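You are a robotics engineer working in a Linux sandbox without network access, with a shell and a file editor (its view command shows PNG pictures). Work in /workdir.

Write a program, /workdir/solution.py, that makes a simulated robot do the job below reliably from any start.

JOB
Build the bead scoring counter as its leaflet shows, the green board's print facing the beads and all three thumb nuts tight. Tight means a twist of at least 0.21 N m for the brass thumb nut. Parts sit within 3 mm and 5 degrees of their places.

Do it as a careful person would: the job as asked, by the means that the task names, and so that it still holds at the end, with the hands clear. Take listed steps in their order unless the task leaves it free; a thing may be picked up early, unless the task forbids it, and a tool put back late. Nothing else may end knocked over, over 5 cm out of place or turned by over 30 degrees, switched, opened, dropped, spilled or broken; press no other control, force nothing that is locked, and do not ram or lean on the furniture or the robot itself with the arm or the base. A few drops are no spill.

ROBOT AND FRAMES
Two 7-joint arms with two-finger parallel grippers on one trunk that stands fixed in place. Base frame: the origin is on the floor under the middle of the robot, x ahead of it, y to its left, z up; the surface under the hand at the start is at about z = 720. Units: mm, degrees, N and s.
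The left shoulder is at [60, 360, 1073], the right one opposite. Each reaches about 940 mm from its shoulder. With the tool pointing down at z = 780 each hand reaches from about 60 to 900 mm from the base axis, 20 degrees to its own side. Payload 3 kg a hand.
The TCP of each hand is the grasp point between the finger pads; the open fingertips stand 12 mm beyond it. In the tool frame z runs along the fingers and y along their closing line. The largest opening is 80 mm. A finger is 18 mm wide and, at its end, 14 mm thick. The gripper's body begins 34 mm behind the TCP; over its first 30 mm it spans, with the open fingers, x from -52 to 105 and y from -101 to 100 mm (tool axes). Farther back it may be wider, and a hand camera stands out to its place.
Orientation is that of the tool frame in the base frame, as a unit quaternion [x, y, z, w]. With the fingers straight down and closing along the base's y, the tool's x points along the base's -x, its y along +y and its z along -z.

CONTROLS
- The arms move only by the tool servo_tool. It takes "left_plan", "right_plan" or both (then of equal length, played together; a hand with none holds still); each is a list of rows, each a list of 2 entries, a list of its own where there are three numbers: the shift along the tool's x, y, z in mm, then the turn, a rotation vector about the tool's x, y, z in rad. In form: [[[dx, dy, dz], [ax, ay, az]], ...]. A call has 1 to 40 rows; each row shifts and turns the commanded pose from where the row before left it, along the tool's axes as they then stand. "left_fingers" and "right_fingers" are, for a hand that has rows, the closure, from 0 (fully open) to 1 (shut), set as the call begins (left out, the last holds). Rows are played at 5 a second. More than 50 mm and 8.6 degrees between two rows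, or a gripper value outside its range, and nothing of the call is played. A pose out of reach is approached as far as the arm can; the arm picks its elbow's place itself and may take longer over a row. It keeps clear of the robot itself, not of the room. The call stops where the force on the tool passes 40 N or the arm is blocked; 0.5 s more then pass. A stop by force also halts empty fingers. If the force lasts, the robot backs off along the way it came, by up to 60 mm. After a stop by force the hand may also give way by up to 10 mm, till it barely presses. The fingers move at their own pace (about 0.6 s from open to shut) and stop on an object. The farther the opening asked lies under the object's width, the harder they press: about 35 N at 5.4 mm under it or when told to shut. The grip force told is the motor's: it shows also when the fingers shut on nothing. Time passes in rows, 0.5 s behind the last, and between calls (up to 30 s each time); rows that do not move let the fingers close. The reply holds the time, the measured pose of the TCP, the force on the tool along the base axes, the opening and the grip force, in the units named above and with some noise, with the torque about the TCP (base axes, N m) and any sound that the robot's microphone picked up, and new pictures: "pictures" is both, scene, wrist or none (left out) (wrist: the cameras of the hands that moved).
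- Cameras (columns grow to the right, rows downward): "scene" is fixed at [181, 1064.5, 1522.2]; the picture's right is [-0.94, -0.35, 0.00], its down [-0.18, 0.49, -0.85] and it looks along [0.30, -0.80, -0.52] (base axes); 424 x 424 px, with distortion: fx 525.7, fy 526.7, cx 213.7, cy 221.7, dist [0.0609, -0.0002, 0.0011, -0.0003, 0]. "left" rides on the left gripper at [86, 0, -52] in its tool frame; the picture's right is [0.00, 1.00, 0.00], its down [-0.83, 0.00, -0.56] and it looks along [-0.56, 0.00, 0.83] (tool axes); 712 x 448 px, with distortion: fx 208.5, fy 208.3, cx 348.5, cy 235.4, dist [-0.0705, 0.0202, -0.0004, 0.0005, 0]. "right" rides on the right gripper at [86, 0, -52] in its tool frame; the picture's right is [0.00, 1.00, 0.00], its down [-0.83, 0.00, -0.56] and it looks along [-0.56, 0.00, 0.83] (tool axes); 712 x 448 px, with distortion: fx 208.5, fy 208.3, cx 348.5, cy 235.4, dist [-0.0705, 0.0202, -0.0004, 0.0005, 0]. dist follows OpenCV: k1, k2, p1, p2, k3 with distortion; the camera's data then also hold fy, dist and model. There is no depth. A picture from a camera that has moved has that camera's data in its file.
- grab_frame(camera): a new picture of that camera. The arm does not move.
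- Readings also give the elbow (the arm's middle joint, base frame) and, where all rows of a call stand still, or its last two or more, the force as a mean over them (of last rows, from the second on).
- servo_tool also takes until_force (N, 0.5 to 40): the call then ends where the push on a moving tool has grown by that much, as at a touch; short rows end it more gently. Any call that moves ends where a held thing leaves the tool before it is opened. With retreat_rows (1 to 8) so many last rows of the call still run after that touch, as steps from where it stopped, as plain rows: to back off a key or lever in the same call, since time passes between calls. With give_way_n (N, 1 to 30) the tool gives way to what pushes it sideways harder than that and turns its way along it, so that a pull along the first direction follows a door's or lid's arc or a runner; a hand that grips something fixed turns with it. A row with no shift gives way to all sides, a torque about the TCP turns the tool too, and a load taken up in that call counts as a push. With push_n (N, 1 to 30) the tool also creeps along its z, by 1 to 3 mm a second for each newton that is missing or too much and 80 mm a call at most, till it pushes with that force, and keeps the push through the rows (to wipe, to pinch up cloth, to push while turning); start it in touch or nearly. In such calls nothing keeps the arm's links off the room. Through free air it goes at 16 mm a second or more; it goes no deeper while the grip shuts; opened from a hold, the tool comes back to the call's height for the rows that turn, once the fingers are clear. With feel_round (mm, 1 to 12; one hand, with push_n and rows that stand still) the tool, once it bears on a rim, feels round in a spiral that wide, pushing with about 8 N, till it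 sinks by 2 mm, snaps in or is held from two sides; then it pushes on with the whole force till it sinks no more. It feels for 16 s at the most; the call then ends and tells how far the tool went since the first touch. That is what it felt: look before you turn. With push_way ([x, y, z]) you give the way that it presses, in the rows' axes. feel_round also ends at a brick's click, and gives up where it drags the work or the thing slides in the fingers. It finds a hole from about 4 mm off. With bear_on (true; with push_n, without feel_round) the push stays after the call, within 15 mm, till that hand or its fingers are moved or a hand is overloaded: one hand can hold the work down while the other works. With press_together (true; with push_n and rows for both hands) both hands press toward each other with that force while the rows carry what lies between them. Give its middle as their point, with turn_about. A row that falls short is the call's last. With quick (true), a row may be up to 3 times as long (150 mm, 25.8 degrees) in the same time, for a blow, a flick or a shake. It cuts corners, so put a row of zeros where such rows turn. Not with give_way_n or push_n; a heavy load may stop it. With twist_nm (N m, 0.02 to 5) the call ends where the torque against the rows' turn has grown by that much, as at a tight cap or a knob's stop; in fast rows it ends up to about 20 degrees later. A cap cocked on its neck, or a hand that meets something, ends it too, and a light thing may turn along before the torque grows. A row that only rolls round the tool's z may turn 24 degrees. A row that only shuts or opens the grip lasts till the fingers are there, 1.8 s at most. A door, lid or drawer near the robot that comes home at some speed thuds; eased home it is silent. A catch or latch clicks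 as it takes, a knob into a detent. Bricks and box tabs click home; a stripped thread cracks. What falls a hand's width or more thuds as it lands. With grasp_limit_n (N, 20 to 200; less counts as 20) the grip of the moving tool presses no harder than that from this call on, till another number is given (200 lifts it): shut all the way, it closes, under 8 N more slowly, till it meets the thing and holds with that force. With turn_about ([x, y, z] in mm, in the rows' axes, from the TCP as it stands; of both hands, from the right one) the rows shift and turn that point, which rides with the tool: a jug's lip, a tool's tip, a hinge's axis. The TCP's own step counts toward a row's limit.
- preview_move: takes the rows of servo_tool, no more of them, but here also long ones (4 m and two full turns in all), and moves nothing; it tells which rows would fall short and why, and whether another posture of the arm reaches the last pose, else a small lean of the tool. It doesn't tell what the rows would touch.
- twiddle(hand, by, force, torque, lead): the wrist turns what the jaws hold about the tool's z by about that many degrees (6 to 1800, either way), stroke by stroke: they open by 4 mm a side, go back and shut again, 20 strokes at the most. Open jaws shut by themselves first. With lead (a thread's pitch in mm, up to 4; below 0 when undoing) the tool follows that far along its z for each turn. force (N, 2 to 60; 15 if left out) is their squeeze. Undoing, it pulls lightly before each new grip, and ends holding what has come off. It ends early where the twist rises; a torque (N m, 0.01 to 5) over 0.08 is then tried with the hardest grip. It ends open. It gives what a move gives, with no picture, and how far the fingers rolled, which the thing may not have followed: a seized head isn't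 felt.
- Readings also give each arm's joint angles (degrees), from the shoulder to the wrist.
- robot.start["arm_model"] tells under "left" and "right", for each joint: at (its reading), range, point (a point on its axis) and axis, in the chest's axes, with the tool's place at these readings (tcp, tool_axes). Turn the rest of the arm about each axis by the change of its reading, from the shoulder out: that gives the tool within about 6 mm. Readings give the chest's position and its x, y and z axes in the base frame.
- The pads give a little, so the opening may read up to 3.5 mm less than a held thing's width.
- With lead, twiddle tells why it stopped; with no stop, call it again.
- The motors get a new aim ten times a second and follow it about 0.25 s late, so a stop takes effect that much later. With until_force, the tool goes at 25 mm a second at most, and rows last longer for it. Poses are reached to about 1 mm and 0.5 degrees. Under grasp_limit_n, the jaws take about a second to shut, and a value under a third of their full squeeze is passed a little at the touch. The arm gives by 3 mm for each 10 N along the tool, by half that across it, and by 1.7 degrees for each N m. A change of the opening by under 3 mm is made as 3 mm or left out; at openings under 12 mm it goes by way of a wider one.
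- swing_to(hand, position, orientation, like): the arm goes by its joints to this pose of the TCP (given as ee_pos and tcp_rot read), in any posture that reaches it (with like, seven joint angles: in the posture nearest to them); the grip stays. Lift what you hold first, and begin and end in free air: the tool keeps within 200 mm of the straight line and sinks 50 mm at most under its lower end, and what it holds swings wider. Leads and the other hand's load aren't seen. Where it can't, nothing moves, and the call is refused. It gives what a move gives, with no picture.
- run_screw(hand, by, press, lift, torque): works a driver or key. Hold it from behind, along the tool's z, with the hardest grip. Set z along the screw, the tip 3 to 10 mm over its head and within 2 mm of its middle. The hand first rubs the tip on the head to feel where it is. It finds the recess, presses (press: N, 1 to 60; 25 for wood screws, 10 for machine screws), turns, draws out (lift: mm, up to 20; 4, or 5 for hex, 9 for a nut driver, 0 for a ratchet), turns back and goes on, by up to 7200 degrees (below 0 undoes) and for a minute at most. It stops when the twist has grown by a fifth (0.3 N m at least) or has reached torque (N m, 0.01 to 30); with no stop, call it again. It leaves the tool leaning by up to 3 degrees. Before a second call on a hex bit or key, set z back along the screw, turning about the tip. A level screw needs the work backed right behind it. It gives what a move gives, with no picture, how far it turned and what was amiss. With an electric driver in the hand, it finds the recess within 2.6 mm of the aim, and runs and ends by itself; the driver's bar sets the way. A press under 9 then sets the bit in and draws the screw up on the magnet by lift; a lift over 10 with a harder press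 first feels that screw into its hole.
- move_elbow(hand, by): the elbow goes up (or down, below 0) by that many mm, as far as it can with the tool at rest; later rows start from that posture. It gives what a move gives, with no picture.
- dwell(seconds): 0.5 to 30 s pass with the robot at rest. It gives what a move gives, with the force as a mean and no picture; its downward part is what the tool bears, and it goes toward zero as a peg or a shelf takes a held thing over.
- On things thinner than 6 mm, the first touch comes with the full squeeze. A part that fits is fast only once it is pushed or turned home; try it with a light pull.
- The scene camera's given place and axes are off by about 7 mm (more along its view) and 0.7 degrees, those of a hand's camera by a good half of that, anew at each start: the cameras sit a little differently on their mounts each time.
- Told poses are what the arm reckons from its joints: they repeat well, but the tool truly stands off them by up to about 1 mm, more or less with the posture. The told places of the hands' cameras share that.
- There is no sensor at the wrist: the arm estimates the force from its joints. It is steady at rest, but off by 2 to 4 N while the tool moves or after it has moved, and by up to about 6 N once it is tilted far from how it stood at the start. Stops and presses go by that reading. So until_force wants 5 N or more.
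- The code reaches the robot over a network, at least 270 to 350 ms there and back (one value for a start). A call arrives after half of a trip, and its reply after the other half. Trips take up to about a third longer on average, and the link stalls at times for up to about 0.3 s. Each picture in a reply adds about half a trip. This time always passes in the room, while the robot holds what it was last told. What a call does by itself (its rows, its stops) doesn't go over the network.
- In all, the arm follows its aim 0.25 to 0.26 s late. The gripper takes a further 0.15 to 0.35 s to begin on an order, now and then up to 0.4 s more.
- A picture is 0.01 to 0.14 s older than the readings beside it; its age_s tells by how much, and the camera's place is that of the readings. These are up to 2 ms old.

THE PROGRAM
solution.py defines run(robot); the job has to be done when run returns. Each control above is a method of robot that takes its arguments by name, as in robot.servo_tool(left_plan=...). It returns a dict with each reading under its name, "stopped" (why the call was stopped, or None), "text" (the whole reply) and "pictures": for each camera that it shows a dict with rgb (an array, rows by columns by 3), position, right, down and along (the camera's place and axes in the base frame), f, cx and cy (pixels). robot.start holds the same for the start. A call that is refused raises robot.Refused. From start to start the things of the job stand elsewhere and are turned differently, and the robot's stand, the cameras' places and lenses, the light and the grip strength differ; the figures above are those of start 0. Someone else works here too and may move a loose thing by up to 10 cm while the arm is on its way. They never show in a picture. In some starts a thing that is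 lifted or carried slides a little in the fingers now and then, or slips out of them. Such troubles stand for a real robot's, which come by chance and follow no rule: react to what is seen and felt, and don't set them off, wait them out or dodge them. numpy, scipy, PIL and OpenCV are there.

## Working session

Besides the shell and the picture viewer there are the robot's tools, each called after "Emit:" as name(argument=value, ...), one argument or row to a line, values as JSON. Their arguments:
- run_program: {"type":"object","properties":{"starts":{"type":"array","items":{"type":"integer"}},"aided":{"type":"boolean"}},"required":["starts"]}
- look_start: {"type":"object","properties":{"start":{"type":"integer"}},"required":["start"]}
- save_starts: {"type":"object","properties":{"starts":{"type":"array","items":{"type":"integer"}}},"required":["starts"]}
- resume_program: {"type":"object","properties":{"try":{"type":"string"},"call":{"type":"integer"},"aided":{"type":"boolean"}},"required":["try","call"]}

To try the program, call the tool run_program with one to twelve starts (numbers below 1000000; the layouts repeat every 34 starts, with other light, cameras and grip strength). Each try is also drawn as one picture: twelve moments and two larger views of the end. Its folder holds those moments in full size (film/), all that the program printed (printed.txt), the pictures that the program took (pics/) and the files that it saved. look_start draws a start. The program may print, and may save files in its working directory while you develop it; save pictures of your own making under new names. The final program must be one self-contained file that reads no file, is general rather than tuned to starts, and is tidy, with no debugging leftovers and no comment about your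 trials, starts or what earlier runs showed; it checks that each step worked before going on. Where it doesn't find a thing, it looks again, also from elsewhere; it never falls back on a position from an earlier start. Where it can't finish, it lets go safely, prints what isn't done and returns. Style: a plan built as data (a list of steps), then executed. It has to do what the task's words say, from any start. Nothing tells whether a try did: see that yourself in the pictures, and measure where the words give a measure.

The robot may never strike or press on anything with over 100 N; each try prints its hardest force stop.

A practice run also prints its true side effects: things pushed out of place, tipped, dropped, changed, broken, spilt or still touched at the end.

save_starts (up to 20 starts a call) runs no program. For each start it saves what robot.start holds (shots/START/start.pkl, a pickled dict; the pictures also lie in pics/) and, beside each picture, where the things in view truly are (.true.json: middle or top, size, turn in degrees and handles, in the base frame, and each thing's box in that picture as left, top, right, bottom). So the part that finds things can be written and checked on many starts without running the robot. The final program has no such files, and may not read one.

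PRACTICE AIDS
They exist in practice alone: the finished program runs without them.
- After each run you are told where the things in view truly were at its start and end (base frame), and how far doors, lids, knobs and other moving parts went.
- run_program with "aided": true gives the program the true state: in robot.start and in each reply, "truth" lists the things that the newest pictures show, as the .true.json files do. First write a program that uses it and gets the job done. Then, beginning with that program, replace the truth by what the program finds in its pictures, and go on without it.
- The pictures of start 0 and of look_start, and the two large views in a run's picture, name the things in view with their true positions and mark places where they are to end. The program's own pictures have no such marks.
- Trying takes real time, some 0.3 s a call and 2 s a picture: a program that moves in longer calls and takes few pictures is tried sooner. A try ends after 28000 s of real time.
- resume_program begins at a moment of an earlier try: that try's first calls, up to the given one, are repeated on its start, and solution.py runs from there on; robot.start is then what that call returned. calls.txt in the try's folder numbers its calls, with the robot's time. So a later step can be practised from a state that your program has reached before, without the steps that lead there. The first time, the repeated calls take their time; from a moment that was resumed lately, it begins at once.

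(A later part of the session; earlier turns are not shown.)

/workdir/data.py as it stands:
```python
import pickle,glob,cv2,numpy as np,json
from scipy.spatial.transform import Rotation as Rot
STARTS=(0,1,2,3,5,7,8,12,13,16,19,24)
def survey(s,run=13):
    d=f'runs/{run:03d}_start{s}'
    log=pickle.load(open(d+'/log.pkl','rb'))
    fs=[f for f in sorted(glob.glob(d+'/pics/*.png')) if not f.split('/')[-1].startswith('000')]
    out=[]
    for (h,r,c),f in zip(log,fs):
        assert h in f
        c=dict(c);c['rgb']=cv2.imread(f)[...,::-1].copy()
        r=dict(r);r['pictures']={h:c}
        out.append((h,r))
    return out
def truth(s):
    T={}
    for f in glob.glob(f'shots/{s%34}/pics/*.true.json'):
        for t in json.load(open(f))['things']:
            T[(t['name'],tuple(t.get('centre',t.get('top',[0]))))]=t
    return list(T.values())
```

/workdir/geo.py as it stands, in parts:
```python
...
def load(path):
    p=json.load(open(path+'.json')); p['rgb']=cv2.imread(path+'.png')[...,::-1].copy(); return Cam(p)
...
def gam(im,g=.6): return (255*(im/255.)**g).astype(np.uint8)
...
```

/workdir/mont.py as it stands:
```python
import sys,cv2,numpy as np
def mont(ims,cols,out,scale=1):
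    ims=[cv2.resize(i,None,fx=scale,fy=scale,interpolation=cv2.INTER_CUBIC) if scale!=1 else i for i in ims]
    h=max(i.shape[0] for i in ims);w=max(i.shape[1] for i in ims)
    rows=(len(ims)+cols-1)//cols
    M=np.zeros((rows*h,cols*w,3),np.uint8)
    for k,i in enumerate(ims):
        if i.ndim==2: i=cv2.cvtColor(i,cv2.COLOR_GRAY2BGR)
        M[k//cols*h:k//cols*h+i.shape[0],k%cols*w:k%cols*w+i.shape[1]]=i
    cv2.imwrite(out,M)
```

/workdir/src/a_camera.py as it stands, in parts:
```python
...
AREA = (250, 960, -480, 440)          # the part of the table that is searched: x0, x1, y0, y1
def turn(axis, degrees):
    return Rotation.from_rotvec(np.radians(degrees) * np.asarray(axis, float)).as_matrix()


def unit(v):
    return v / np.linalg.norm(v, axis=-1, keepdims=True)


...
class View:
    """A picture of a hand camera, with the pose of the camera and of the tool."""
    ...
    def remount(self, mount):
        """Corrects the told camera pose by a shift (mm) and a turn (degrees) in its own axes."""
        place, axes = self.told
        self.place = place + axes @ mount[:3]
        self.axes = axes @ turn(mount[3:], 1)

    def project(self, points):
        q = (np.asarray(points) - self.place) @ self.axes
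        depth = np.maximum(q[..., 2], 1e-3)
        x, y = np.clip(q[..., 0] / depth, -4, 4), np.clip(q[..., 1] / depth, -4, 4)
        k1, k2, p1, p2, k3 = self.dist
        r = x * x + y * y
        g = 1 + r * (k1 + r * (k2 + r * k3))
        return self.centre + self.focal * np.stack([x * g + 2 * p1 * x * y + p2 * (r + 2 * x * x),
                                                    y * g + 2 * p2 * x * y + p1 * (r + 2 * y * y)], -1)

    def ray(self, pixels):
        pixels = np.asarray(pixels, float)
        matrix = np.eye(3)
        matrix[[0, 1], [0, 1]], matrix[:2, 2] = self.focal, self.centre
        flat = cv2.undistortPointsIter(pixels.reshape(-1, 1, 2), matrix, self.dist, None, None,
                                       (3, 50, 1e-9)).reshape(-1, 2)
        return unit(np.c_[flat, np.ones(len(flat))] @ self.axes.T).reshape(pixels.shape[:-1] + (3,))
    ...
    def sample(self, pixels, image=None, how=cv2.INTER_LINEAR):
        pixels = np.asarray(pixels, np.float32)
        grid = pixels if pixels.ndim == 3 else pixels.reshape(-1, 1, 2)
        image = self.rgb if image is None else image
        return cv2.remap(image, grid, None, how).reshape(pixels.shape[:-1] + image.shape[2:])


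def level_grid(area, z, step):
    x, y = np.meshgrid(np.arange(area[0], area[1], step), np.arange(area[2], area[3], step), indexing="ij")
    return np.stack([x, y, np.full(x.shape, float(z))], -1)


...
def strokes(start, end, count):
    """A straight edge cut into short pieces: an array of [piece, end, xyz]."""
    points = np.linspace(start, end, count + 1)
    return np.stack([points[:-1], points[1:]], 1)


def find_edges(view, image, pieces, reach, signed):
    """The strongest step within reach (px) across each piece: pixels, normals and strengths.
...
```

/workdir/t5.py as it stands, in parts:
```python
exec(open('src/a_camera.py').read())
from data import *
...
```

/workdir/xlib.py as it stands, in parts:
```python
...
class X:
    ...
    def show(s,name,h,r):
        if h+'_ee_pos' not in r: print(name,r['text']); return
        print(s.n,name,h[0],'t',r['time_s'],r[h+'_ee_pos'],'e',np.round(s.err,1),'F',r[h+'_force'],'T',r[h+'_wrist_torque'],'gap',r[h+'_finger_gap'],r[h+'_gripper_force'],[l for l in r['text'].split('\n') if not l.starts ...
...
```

View /workdir/v/a.png

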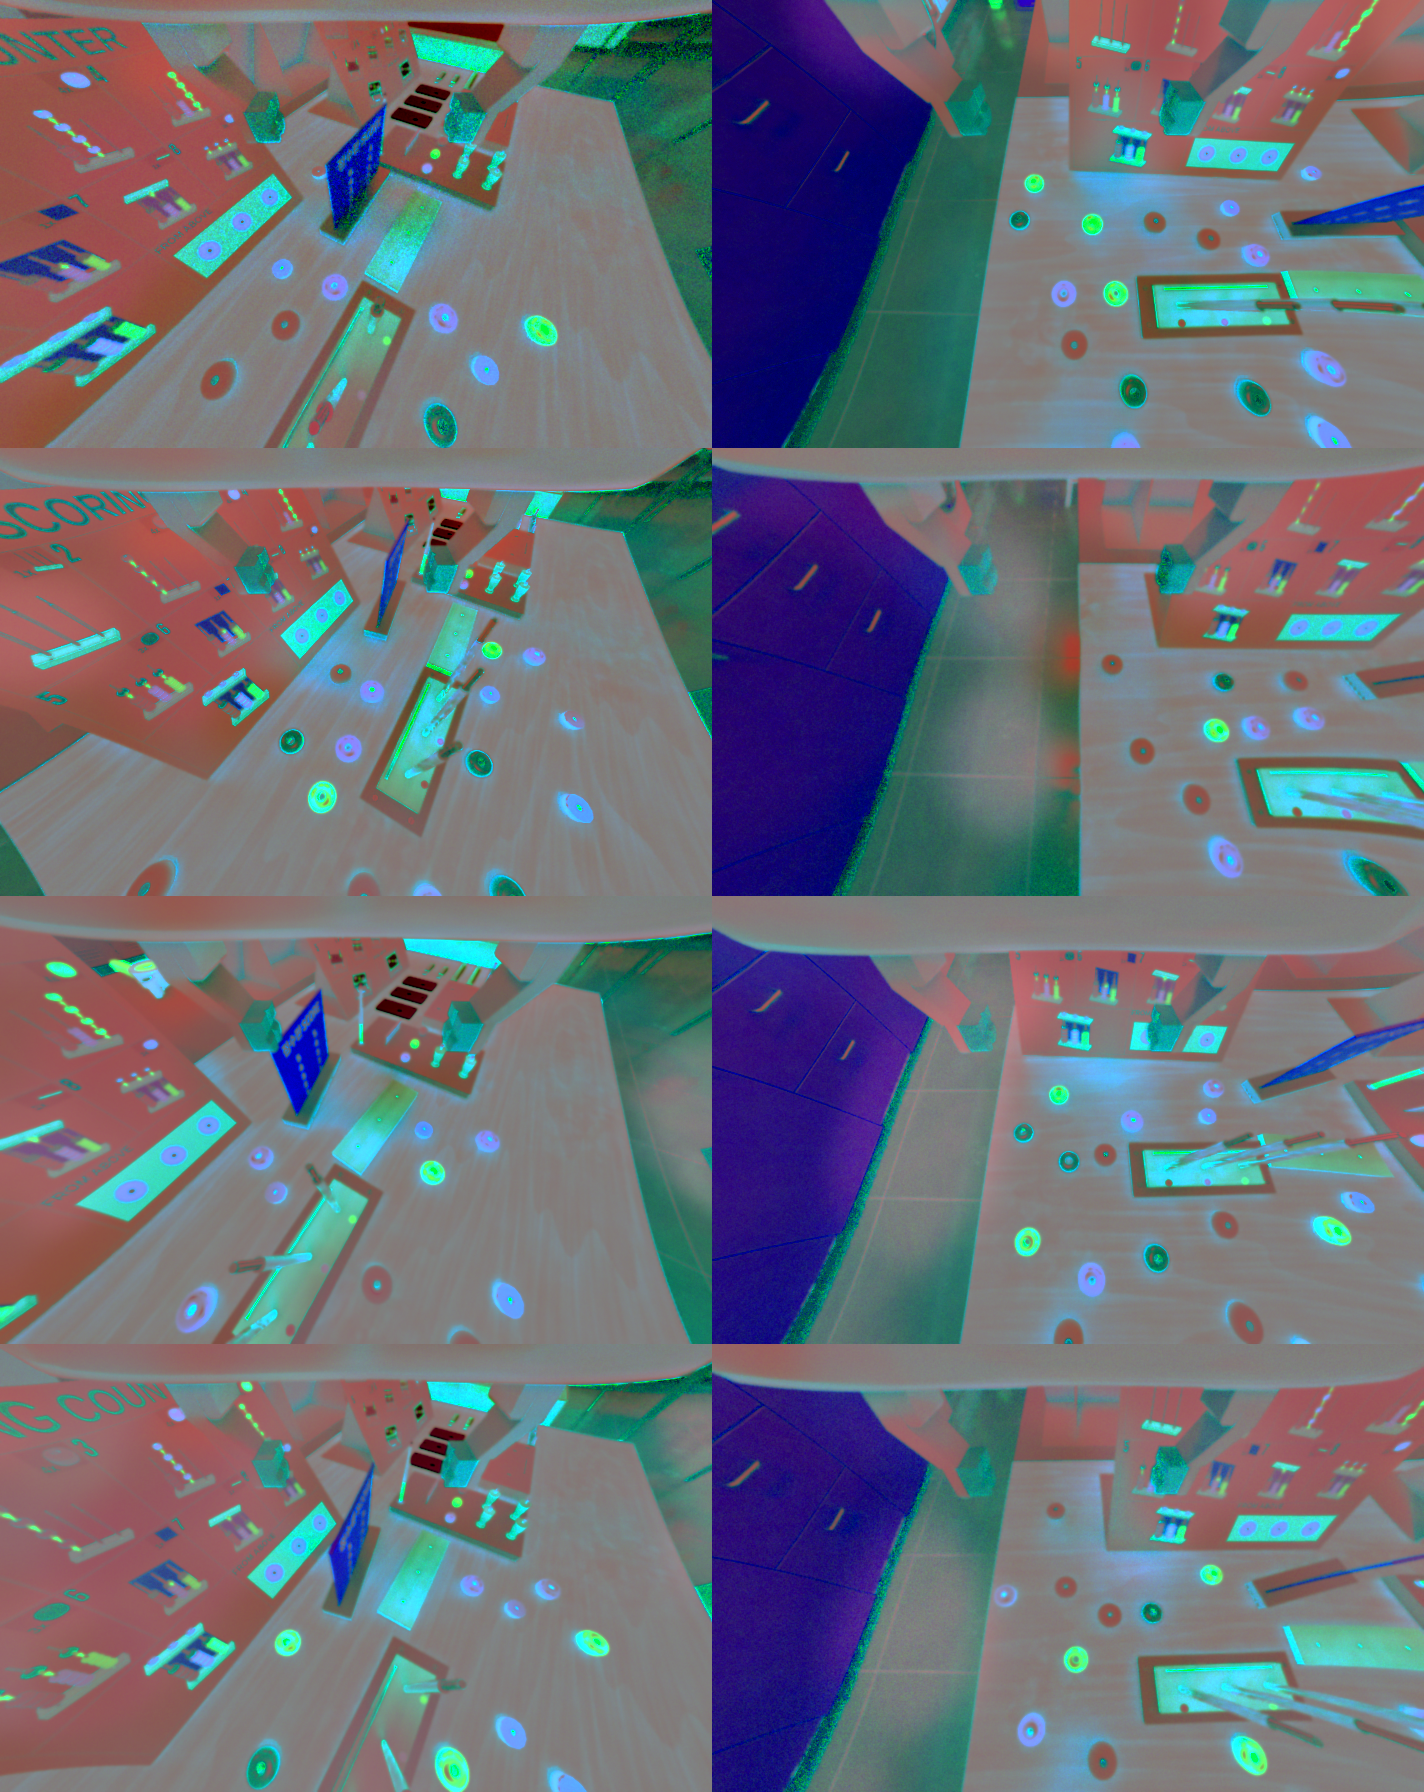

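```bash
cd /workdir; ls runs/004_start0/pics runs/007_start0/pics runs/006_start0/pics | grep png | tr '\n' ' '; python3 - <<'E'
import glob,cv2,numpy as np
from geo import *
ims=[]
for r in (4,7):
    for f in sorted(glob.glob(f'runs/{r:03d}_start0/pics/*right.png'))[1:9]:
        im=cv2.imread(f)[::-1,::-1][60:220,283:443]
        im=cv2.resize(gam(im,.75),None,fx=2.8,fy=2.8,interpolation=cv2.INTER_CUBIC);cv2.putText(im,f[5:8]+f[-14:-10],(5,20),0,.7,(0,255,0),2);ims.append(im)
mont(ims,4,'v/a.png')
E
```

```text
000_left.png 000_right.png 000_scene.png 003_right.png 006_right.png 007_right.png 010_right.png 011_left.png 013_right.png 014_left.png 018_right.png 021_right.png 023_right.png 026_right.png 028_right.png 031_right.png 032_left.png 000_left.png 000_right.png 000_scene.png 002_left.png 006_right.png 009_right.png 011_right.png 014_left.png 016_left.png 020_right.png 021_left.png 024_right.png 025_left.png 032_right.png 034_right.png 037_right.png 039_right.png 044_right.png 046_right.png 051_right.png 054_right.png 
```

View /workdir/v/a.png

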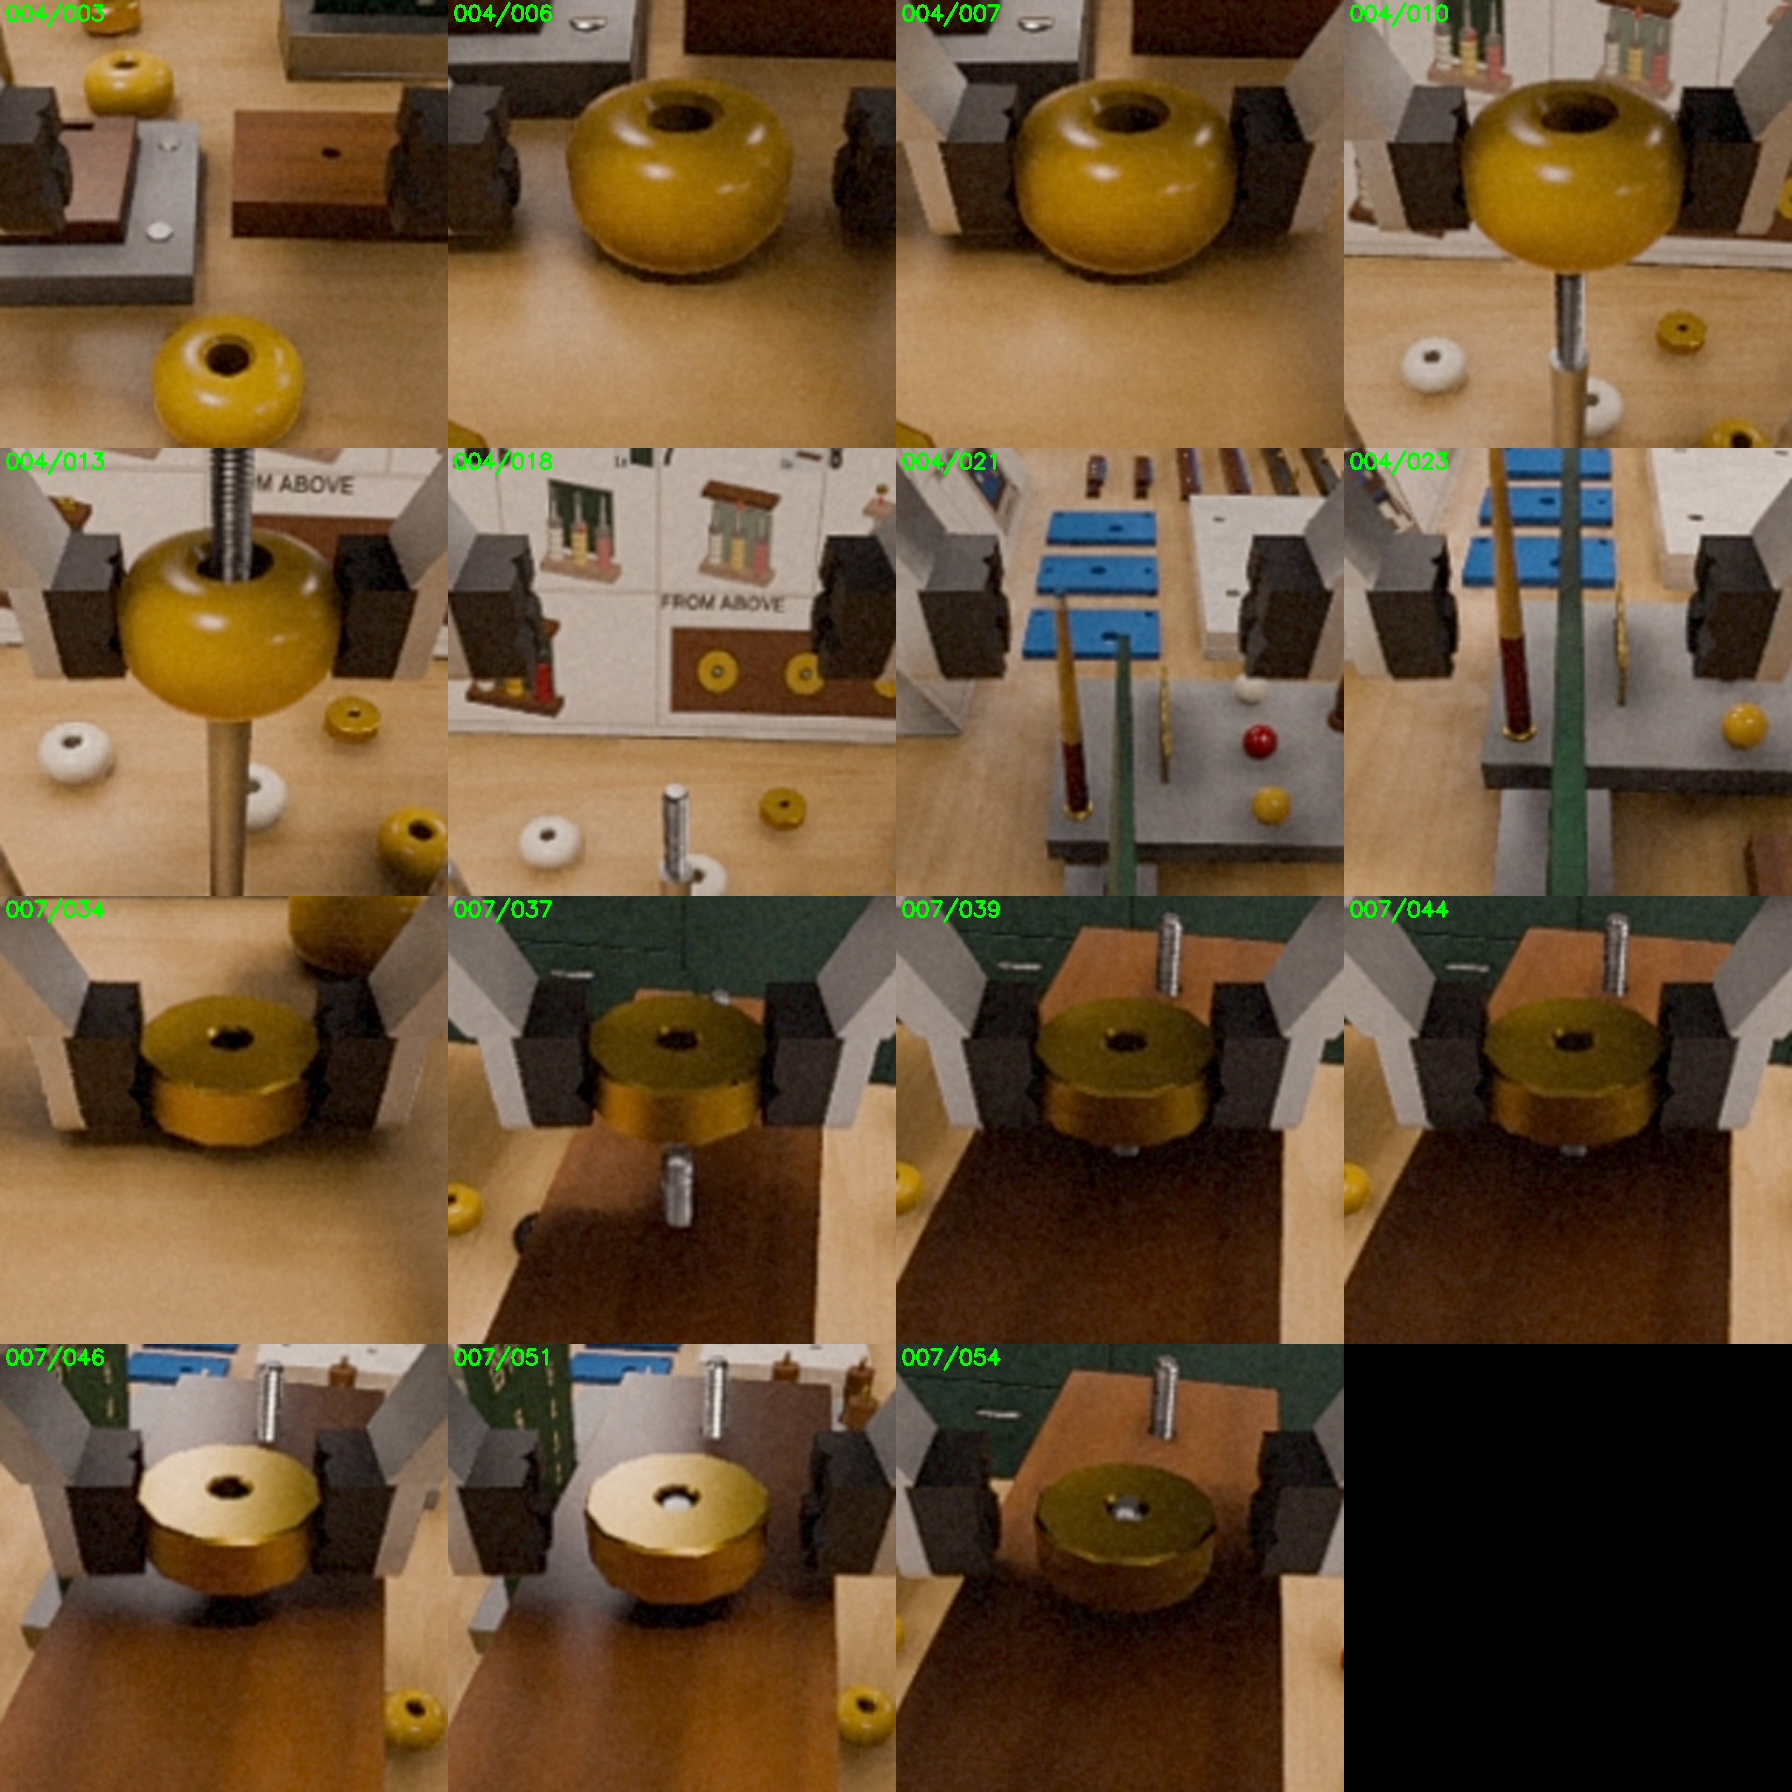

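```bash
cd /workdir; python3 - <<'E'
s=open('src/a_camera.py').read()
s=s.replace('''        self.axes = axes @ turn(mount[3:], 1)
''','''        self.axes = axes @ turn(mount[3:], 1)
        self.own = None

    def shows(self, pixels):
        """Which pixels lie in the picture and are not covered by the hand itself."""
        if self.own is None:
            self.own = np.zeros(self.rgb.shape[:2], np.uint8)
            self.own[2:-2, 2:-2] = 1
            half = self.gap / 2
            pad = corners([-9.5, half, -6.5], [9.5, half + 15, 9.5])
            link = np.r_[corners([-10, half + 7, -6], [10, half + 16, -6]),
                         corners([-14, half + 18, -34], [14, half + 48, -34])]
            palm = corners([-55, -160, -60], [40, 160, -32])
            for part in (pad, link, pad * [1, -1, 1], link * [1, -1, 1], palm):
                outline = silhouette(self, self.tcp + part @ self.tool.T)[:, 0]
                cv2.fillPoly(self.own, [np.round(self.project(outline)).astype(np.int32)], 0)
        return self.sample(pixels, self.own, cv2.INTER_NEAREST) > 0
''')
s=s.replace('''def level_grid(''','''def corners(low, high):
    return np.array(list(itertools.product(*zip(low, high))), float)


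def circle(radius, z=0.0, count=36):
    angle = np.linspace(0, 2 * np.pi, count + 1)
    return np.c_[radius * np.cos(angle), radius * np.sin(angle), np.full(count + 1, float(z))]


def chain(points):
    return np.stack([points[:-1], points[1:]], 1)


def silhouette(view, points, step=4.0):
    """The outline of the convex body that the points span, in pieces of about step pixels."""
    q = (points - view.place) @ view.axes
    flat = (q[:, :2] / np.maximum(q[:, 2:], 1)).astype(np.float32)
    order = cv2.convexHull(flat, returnPoints=False).ravel()
    order = np.r_[order, order[0]]
    run = np.r_[0, np.cumsum(np.linalg.norm(np.diff(flat[order], axis=0), axis=1))]
    at = np.linspace(0, run[-1], int(np.clip(run[-1] * view.focal[0] / step, 16, 200)))
    return chain(np.stack([np.interp(at, run, column) for column in points[order].T], 1))


def level_grid(''')
s=s.replace('''    points = np.linspace(start, end, count + 1)
    return np.stack([points[:-1], points[1:]], 1)
''','''    return chain(np.linspace(start, end, count + 1))
''')
open('src/a_camera.py','w').write(s)
E
cat > t6.py <<'E'
exec(open('src/a_camera.py').read())
from data import *
from mont import mont
np.set_printoptions(precision=2,suppress=True,linewidth=160)
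M=pickle.load(open('mounts.pkl','rb'))
h0,r0=survey(0)[0]; v0=View(r0,h0)
relp=(v0.told[0]-v0.tcp)@v0.tool; relR=v0.tool.T@v0.told[1]
def old(path,gap):
    c=json.load(open(path+'.json'));c['rgb']=cv2.imread(path+'.png')[...,::-1].copy()
    A=np.array([c['right'],c['down'],c['along']]).T;T=A@relR.T;p=np.array(c['position'])-T@relp
    return View({'pictures':{'right':c},'right_ee_pos':p,'right_tcp_rot':Rotation.from_matrix(T).as_quat(),'right_finger_gap':gap},'right',M[0,'right'])
def draw(v,uvs,c,half=50,sc=6):
    c=np.round(c).astype(int);im=cv2.getRectSubPix(v.rgb.astype(np.uint8),(2*half+1,2*half+1),(float(c[0]),float(c[1])))
    im=cv2.resize((255*(im/255.)**.7).astype(np.uint8)[...,::-1],None,fx=sc,fy=sc,interpolation=cv2.INTER_CUBIC)
    for uv,col in zip(uvs,((0,255,0),(255,0,255),(255,255,0),(0,0,255))):
        for p in uv.reshape(-1,2): cv2.circle(im,tuple(np.round(((p-c+half+.5)*sc-.5)).astype(int).tolist()),1,col,-1)
    return im[::-1,::-1].copy()
def bead(R,H,a,b):
    t=np.linspace(0,np.pi/2,7)
    return np.concatenate([circle(R-a+a*np.cos(u),s*(H-b+b*np.sin(u))) for u in t for s in (1,-1)])
if __name__=='__main__':
    V=[old('runs/004_start0/pics/003_right',60),old('runs/004_start0/pics/006_right',60)]
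    print(V[0].tcp,V[1].tcp)
    x=np.array([*V[1].tcp[:2],730,17.7,10,9,9,6,10])
    def pcs(v,x): return silhouette(v,bead(*x[3:7])+x[:3],4),chain(circle(x[7],x[8],20))+x[:3]
    for reach in (4,2,1.5):
        E=[[find_edges(v,v.rgb,p,reach,False) for p in pcs(v,x)] for v in V]
        def res(x):
            o=[]
            for v,e in zip(V,E):
                for p,(uv,n,k) in zip((silhouette(v,bead(*x[3:7])+x[:3],1),chain(circle(x[7],x[8],100))+x[:3]),e):
                    o.append([cv2.pointPolygonTest(v.project(p[:,0]).astype(np.float32),tuple(u),True) for u in uv])
            return np.r_[np.concatenate(o),(x[2]-730)*.5,(x[4]-10)*3]
        x=least_squares(res,x,loss='cauchy',f_scale=.3,diff_step=None,jac=lambda x:np.array([(res(x+d*.05)-res(x-d*.05))/.1 for d in np.eye(len(x))]).T).x;print(x)
    ims=[draw(v,[v.project(np.concatenate(pcs(v,x))[:,0]),np.concatenate([q[0] for q in e])],v.project(x[:3])) for v,e in zip(V,E)]
    V=[old('runs/007_start0/pics/032_right',60),old('runs/007_start0/pics/034_right',28.3)]
    print(V[0].tcp,V[1].tcp)
    x=np.array([*V[1].tcp[:2],734,14.7,10,3.2])
    def pcs(v,x,k=1): return silhouette(v,np.r_[circle(x[3]),circle(x[3],-x[4])]+x[:3],4/k),chain(circle(x[5],0,12*k))+x[:3],chain(circle(x[3],0,30*k))+x[:3]
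    for reach in (4,2,1.5):
        E=[[find_edges(v,v.rgb,p,reach,False) for p in pcs(v,x)] for v in V]
        def res(x):
            o=[]
            for v,e in zip(V,E):
                for p,(uv,n,k) in zip(pcs(v,x,4),e):
                    o.append([cv2.pointPolygonTest(v.project(p[:,0]).astype(np.float32),tuple(u),True) for u in uv])
            return np.concatenate(o)
        x=least_squares(res,x,loss='cauchy',f_scale=.3,diff_step=None,jac=lambda x:np.array([(res(x+d*.05)-res(x-d*.05))/.1 for d in np.eye(len(x))]).T).x;print(x)
    ims+=[draw(v,[v.project(np.concatenate(pcs(v,x))[:,0]),np.concatenate([q[0] for q in e])],v.project(x[:3])) for v,e in zip(V,E)]
    v=V[1];v.shows(np.zeros((1,2)));ims.append((v.rgb*(.5+.5*v.own[...,None])*1.3).clip(0,255).astype(np.uint8)[::-1,::-1,::-1][:,53:-53])
    v=v0;v.remount(M[0,'right']);v.shows(np.zeros((1,2)));ims.append((v.rgb*(.5+.5*v.own[...,None])*1.3).clip(0,255).astype(np.uint8)[::-1,::-1,::-1][:,53:-53])
    mont(ims,3,'v/a.png')
E
python3 t6.py
```

```text
[ 570.35 -113.51  790.17] [ 571.45 -113.11  734.23]
[ 571.88 -113.5   729.54   18.15   10.01    7.3     8.8     6.46   10.54]
[ 571.66 -113.49  729.79   18.11   10.01    6.98    8.94    6.43   10.41]
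[ 571.56 -113.47  729.92   18.09   10.03    6.86    8.98    6.43   10.35]
[505.2  -81.33 733.95] [505.21 -81.34 733.96]
[2068.05 -119.   -139.52  276.79  165.23   59.28]
[2206.71 -123.66 -217.99  300.12  178.42   63.03]
[2314.31 -126.43 -278.3   318.33  189.09   66.74]
```

View /workdir/v/a.png

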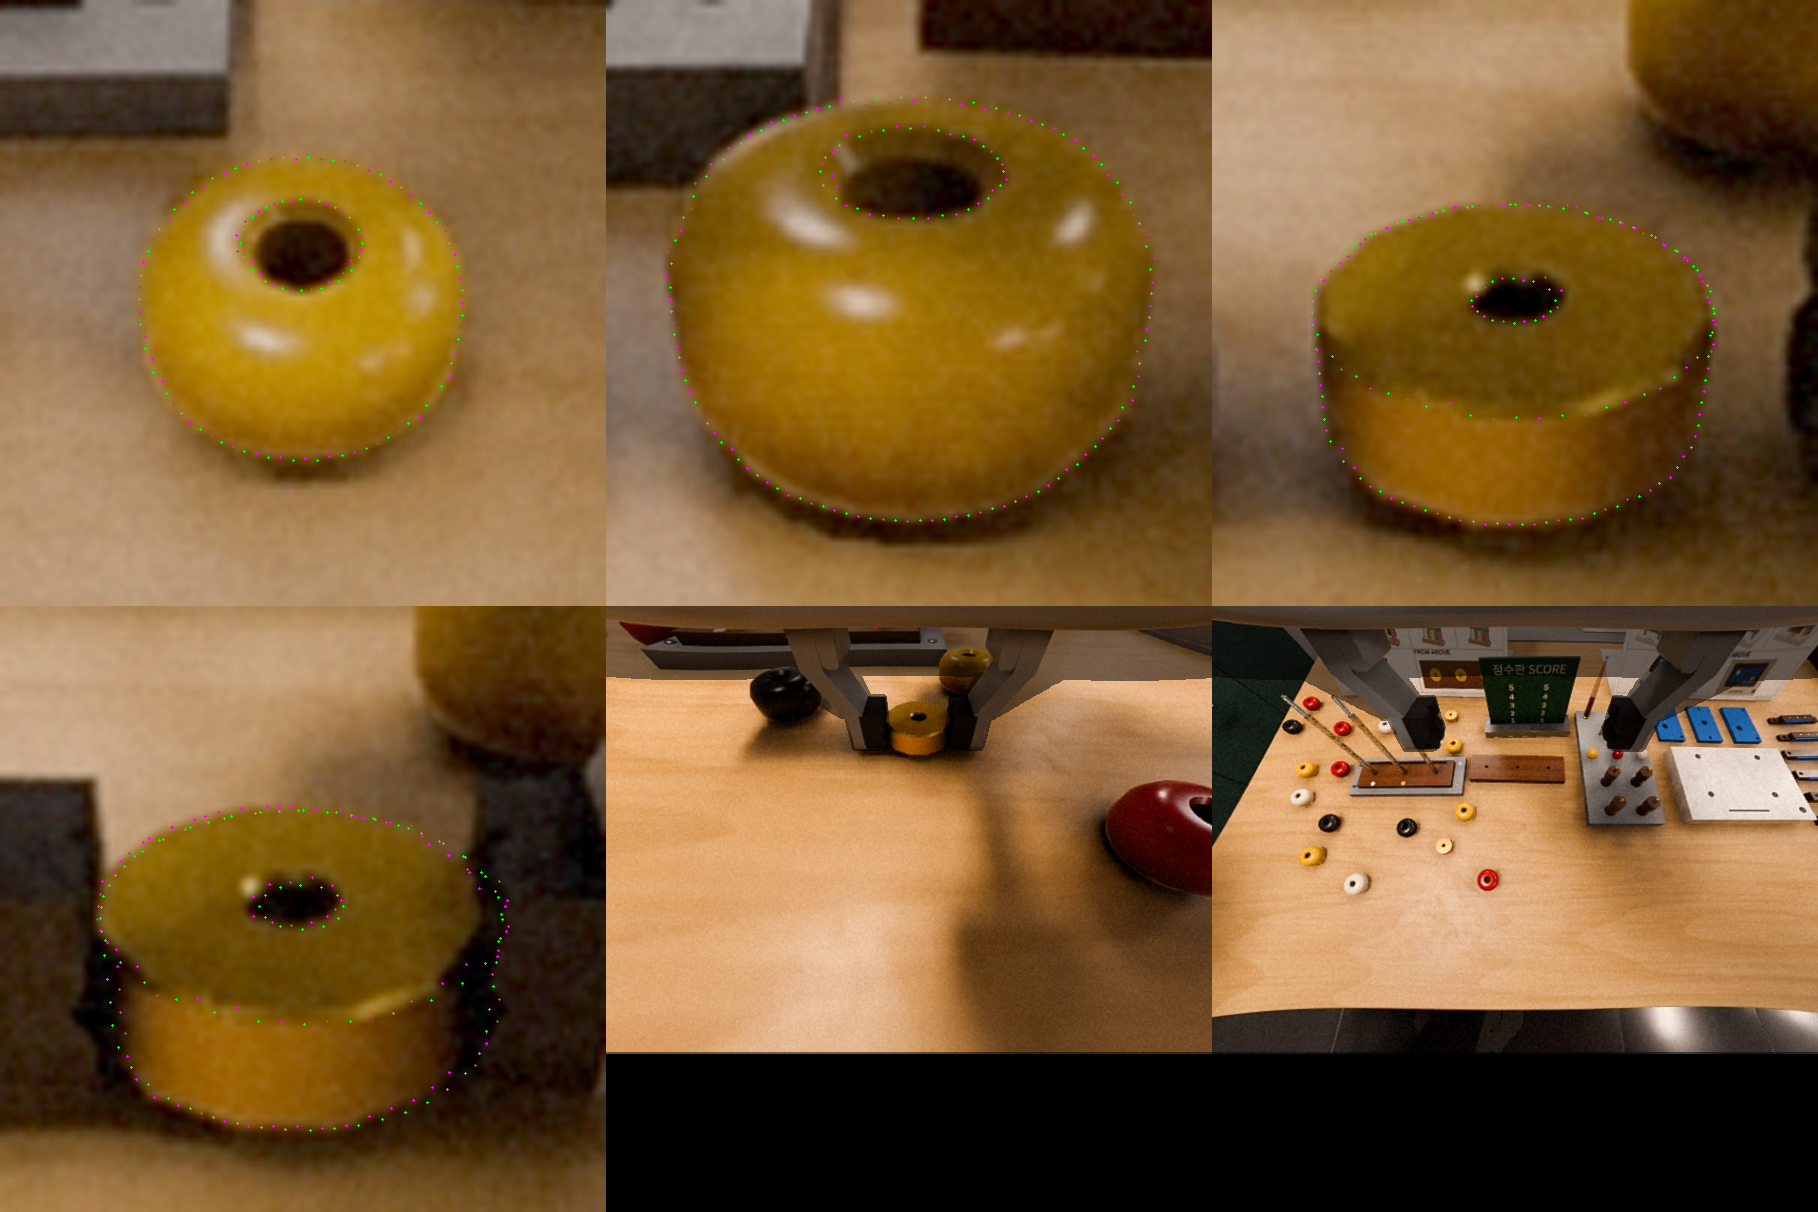

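```bash
cd /workdir; sed -i 's/palm = corners(\[-55, -160, -60\], \[40, 160, -32\])/palm = corners([-25, -160, -60], [25, 160, -26])/' src/a_camera.py
cat > src/b_shapes.py <<'E'


class Shape:
    """A part as the camera sees it: a convex body, further edges, and the size of its outline's step."""

    def __init__(self, body, lines=()):
        self.body, self.lines = body, list(lines)

    def edges(self, view, place, axes):
        """The part's visible edges in its own frame."""
        pieces = list(self.lines)
        if self.body is not None:
            pieces.append((silhouette(view, place + self.body @ axes.T) - place) @ axes)
        pieces = np.concatenate(pieces)
        return pieces[view.shows(view.project(place + pieces.mean(1) @ axes.T))]


def fit(views, shape, place, axes, slack, reaches=(4, 2, 1.2)):
    """Moves a shape till its edges lie on those in the views.

    slack tells how far it may shift along and turn about its own axes (mm, degrees).
    Gives the pose and the share of the edges that the pictures bear out."""
    slack = np.maximum(np.asarray(slack, float), 1e-3)
    place, axes, move, share = np.asarray(place, float), np.asarray(axes, float), np.zeros(6), 0.0

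    def pose(move):
        return place + axes @ move[:3], axes @ turn(move[3:], 1)

    def misfit(move):
        p, r = pose(move)
        return np.concatenate([((view.project(p + points @ r.T) - pixels) * normals).sum(1)
                               for view, points, pixels, normals, _ in seen])

    for reach in reaches:
        p, r = pose(move)
        seen = []
        for view in views:
            pieces = shape.edges(view, p, r)
            if len(pieces) > 3:
                seen.append((view, pieces.mean(1), *find_edges(view, view.rgb, p + pieces @ r.T, reach, False)))
        if not seen:
            return p, r, 0.0
        strength = np.concatenate([entry[-1] for entry in seen])
        trust = np.clip(strength / 10, 0, 1) ** 2
        start, error = move, misfit(move)
        slope = np.stack([(misfit(move + 0.05 * d) - error) / 0.05 for d in np.eye(6)], 1)
        for width in np.geomspace(reach / 1.5, max(reach / 6, 0.4), 8):
            weight = trust / (1 + ((error + slope @ (move - start)) / width) ** 2) ** 2 / (2 * width) ** 2
            normal = slope.T @ (weight[:, None] * slope) + np.diag(slack ** -2)
            move = start - np.linalg.solve(normal, slope.T @ (weight * error) + start / slack ** 2)
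        share = float(np.mean((np.abs(misfit(move)) < 0.6) * trust))
    return (*pose(move), share)


BEAD = Shape(np.concatenate([circle(11.2 + 6.9 * np.cos(a), side * (1 + 9 * np.sin(a)))
                             for a in np.linspace(0, np.pi / 2, 6) for side in (1, -1)]))
NUT_TOP = 16.0
NUT = Shape(np.r_[circle(14.8), circle(14.8, -8.8)], [chain(circle(3.1, 0, 10))])
FLAT = np.array([4, 4, 0, 0, 0, 0])


def mosaic(views, area, z):
    """The table from above in table tones, one pixel a millimetre: the median of what the views show."""
    grid, layers = level_grid(area, z, 1.0), []
    for view in views:
        pixels = view.project(grid)
        layer = view.sample(pixels, view.tone)
        steep = unit(grid - view.place)[..., 2]
        green = (layer[..., 1] < -0.45) & (layer[..., 0] < -0.5)
        layer[~view.shows(pixels) | (steep > -0.6) | green] = np.inf
        layers.append(layer)
    layers = np.sort(layers, 0)
    count = np.isfinite(layers).sum(0, keepdims=True)
    middle = sum(np.take_along_axis(layers, np.maximum(k, 0), 0)[0] for k in ((count - 1) // 2, count // 2)) / 2
    return np.where(count[0] > 0, middle, 0).astype(np.float32), grid


def ring_mean(image, inner, outer):
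    r = np.hypot(*np.mgrid[-outer:outer + 1, -outer:outer + 1])
    kernel = ((r >= inner) & (r <= outer)).astype(np.float32)
    return cv2.filter2D(image.astype(np.float32), -1, kernel / kernel.sum())


def peaks(score, least, apart):
    rows, columns = np.nonzero((score > least) & (score == ndimage.maximum_filter(score, 2 * apart + 1)))
    order = np.argsort(-score[rows, columns])
    return list(zip(rows[order], columns[order]))
E
cat > dev.py <<'E'
import glob
for f in sorted(glob.glob('src/*.py')): exec(compile(open(f).read(),f,'exec'))
from data import *
from mont import mont
import sys,time
np.set_printoptions(precision=2,suppress=True,linewidth=170)
M=pickle.load(open('mounts.pkl','rb'))
def views(s): return [View(r,h,M[s,h]) for h,r in survey(s)]
def tonepic(t): return np.clip(128+t[::-1,::-1]*[80,250,200],0,255).astype(np.uint8)[...,::-1].copy()
def draw(v,uvs,c,half=50,sc=6,txt=''):
    c=np.round(c).astype(int);im=cv2.getRectSubPix(v.rgb.astype(np.uint8),(2*half+1,2*half+1),(float(c[0]),float(c[1])))
    im=cv2.resize((255*(im/255.)**.7).astype(np.uint8)[...,::-1],None,fx=sc,fy=sc,interpolation=cv2.INTER_CUBIC)
    for uv,col in zip(uvs,((0,255,0),(255,0,255),(255,255,0),(0,0,255))):
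        for p in uv.reshape(-1,2): cv2.circle(im,tuple(np.round(((p-c+half+.5)*sc-.5)).astype(int).tolist()),1,col,-1)
    im=im[::-1,::-1].copy();cv2.putText(im,txt,(3,14),0,.45,(255,0,0),1);return im
E
cat > t7.py <<'E'
from dev import *
ims=[]
for s in (0,7,13,19):
    V=views(s);t=time.time()
    T,G=mosaic(V,AREA,737);print(time.time()-t)
    ims.append(tonepic(T))
    T,G=mosaic(V[5:6],AREA,737)
    if s in (7,19): ims.append(tonepic(T))
mont(ims,2,'v/a.png',.8)
E
python3 t7.py
```

```text
1.3895728588104248
1.311023235321045
1.249025821685791
1.4647107124328613
```

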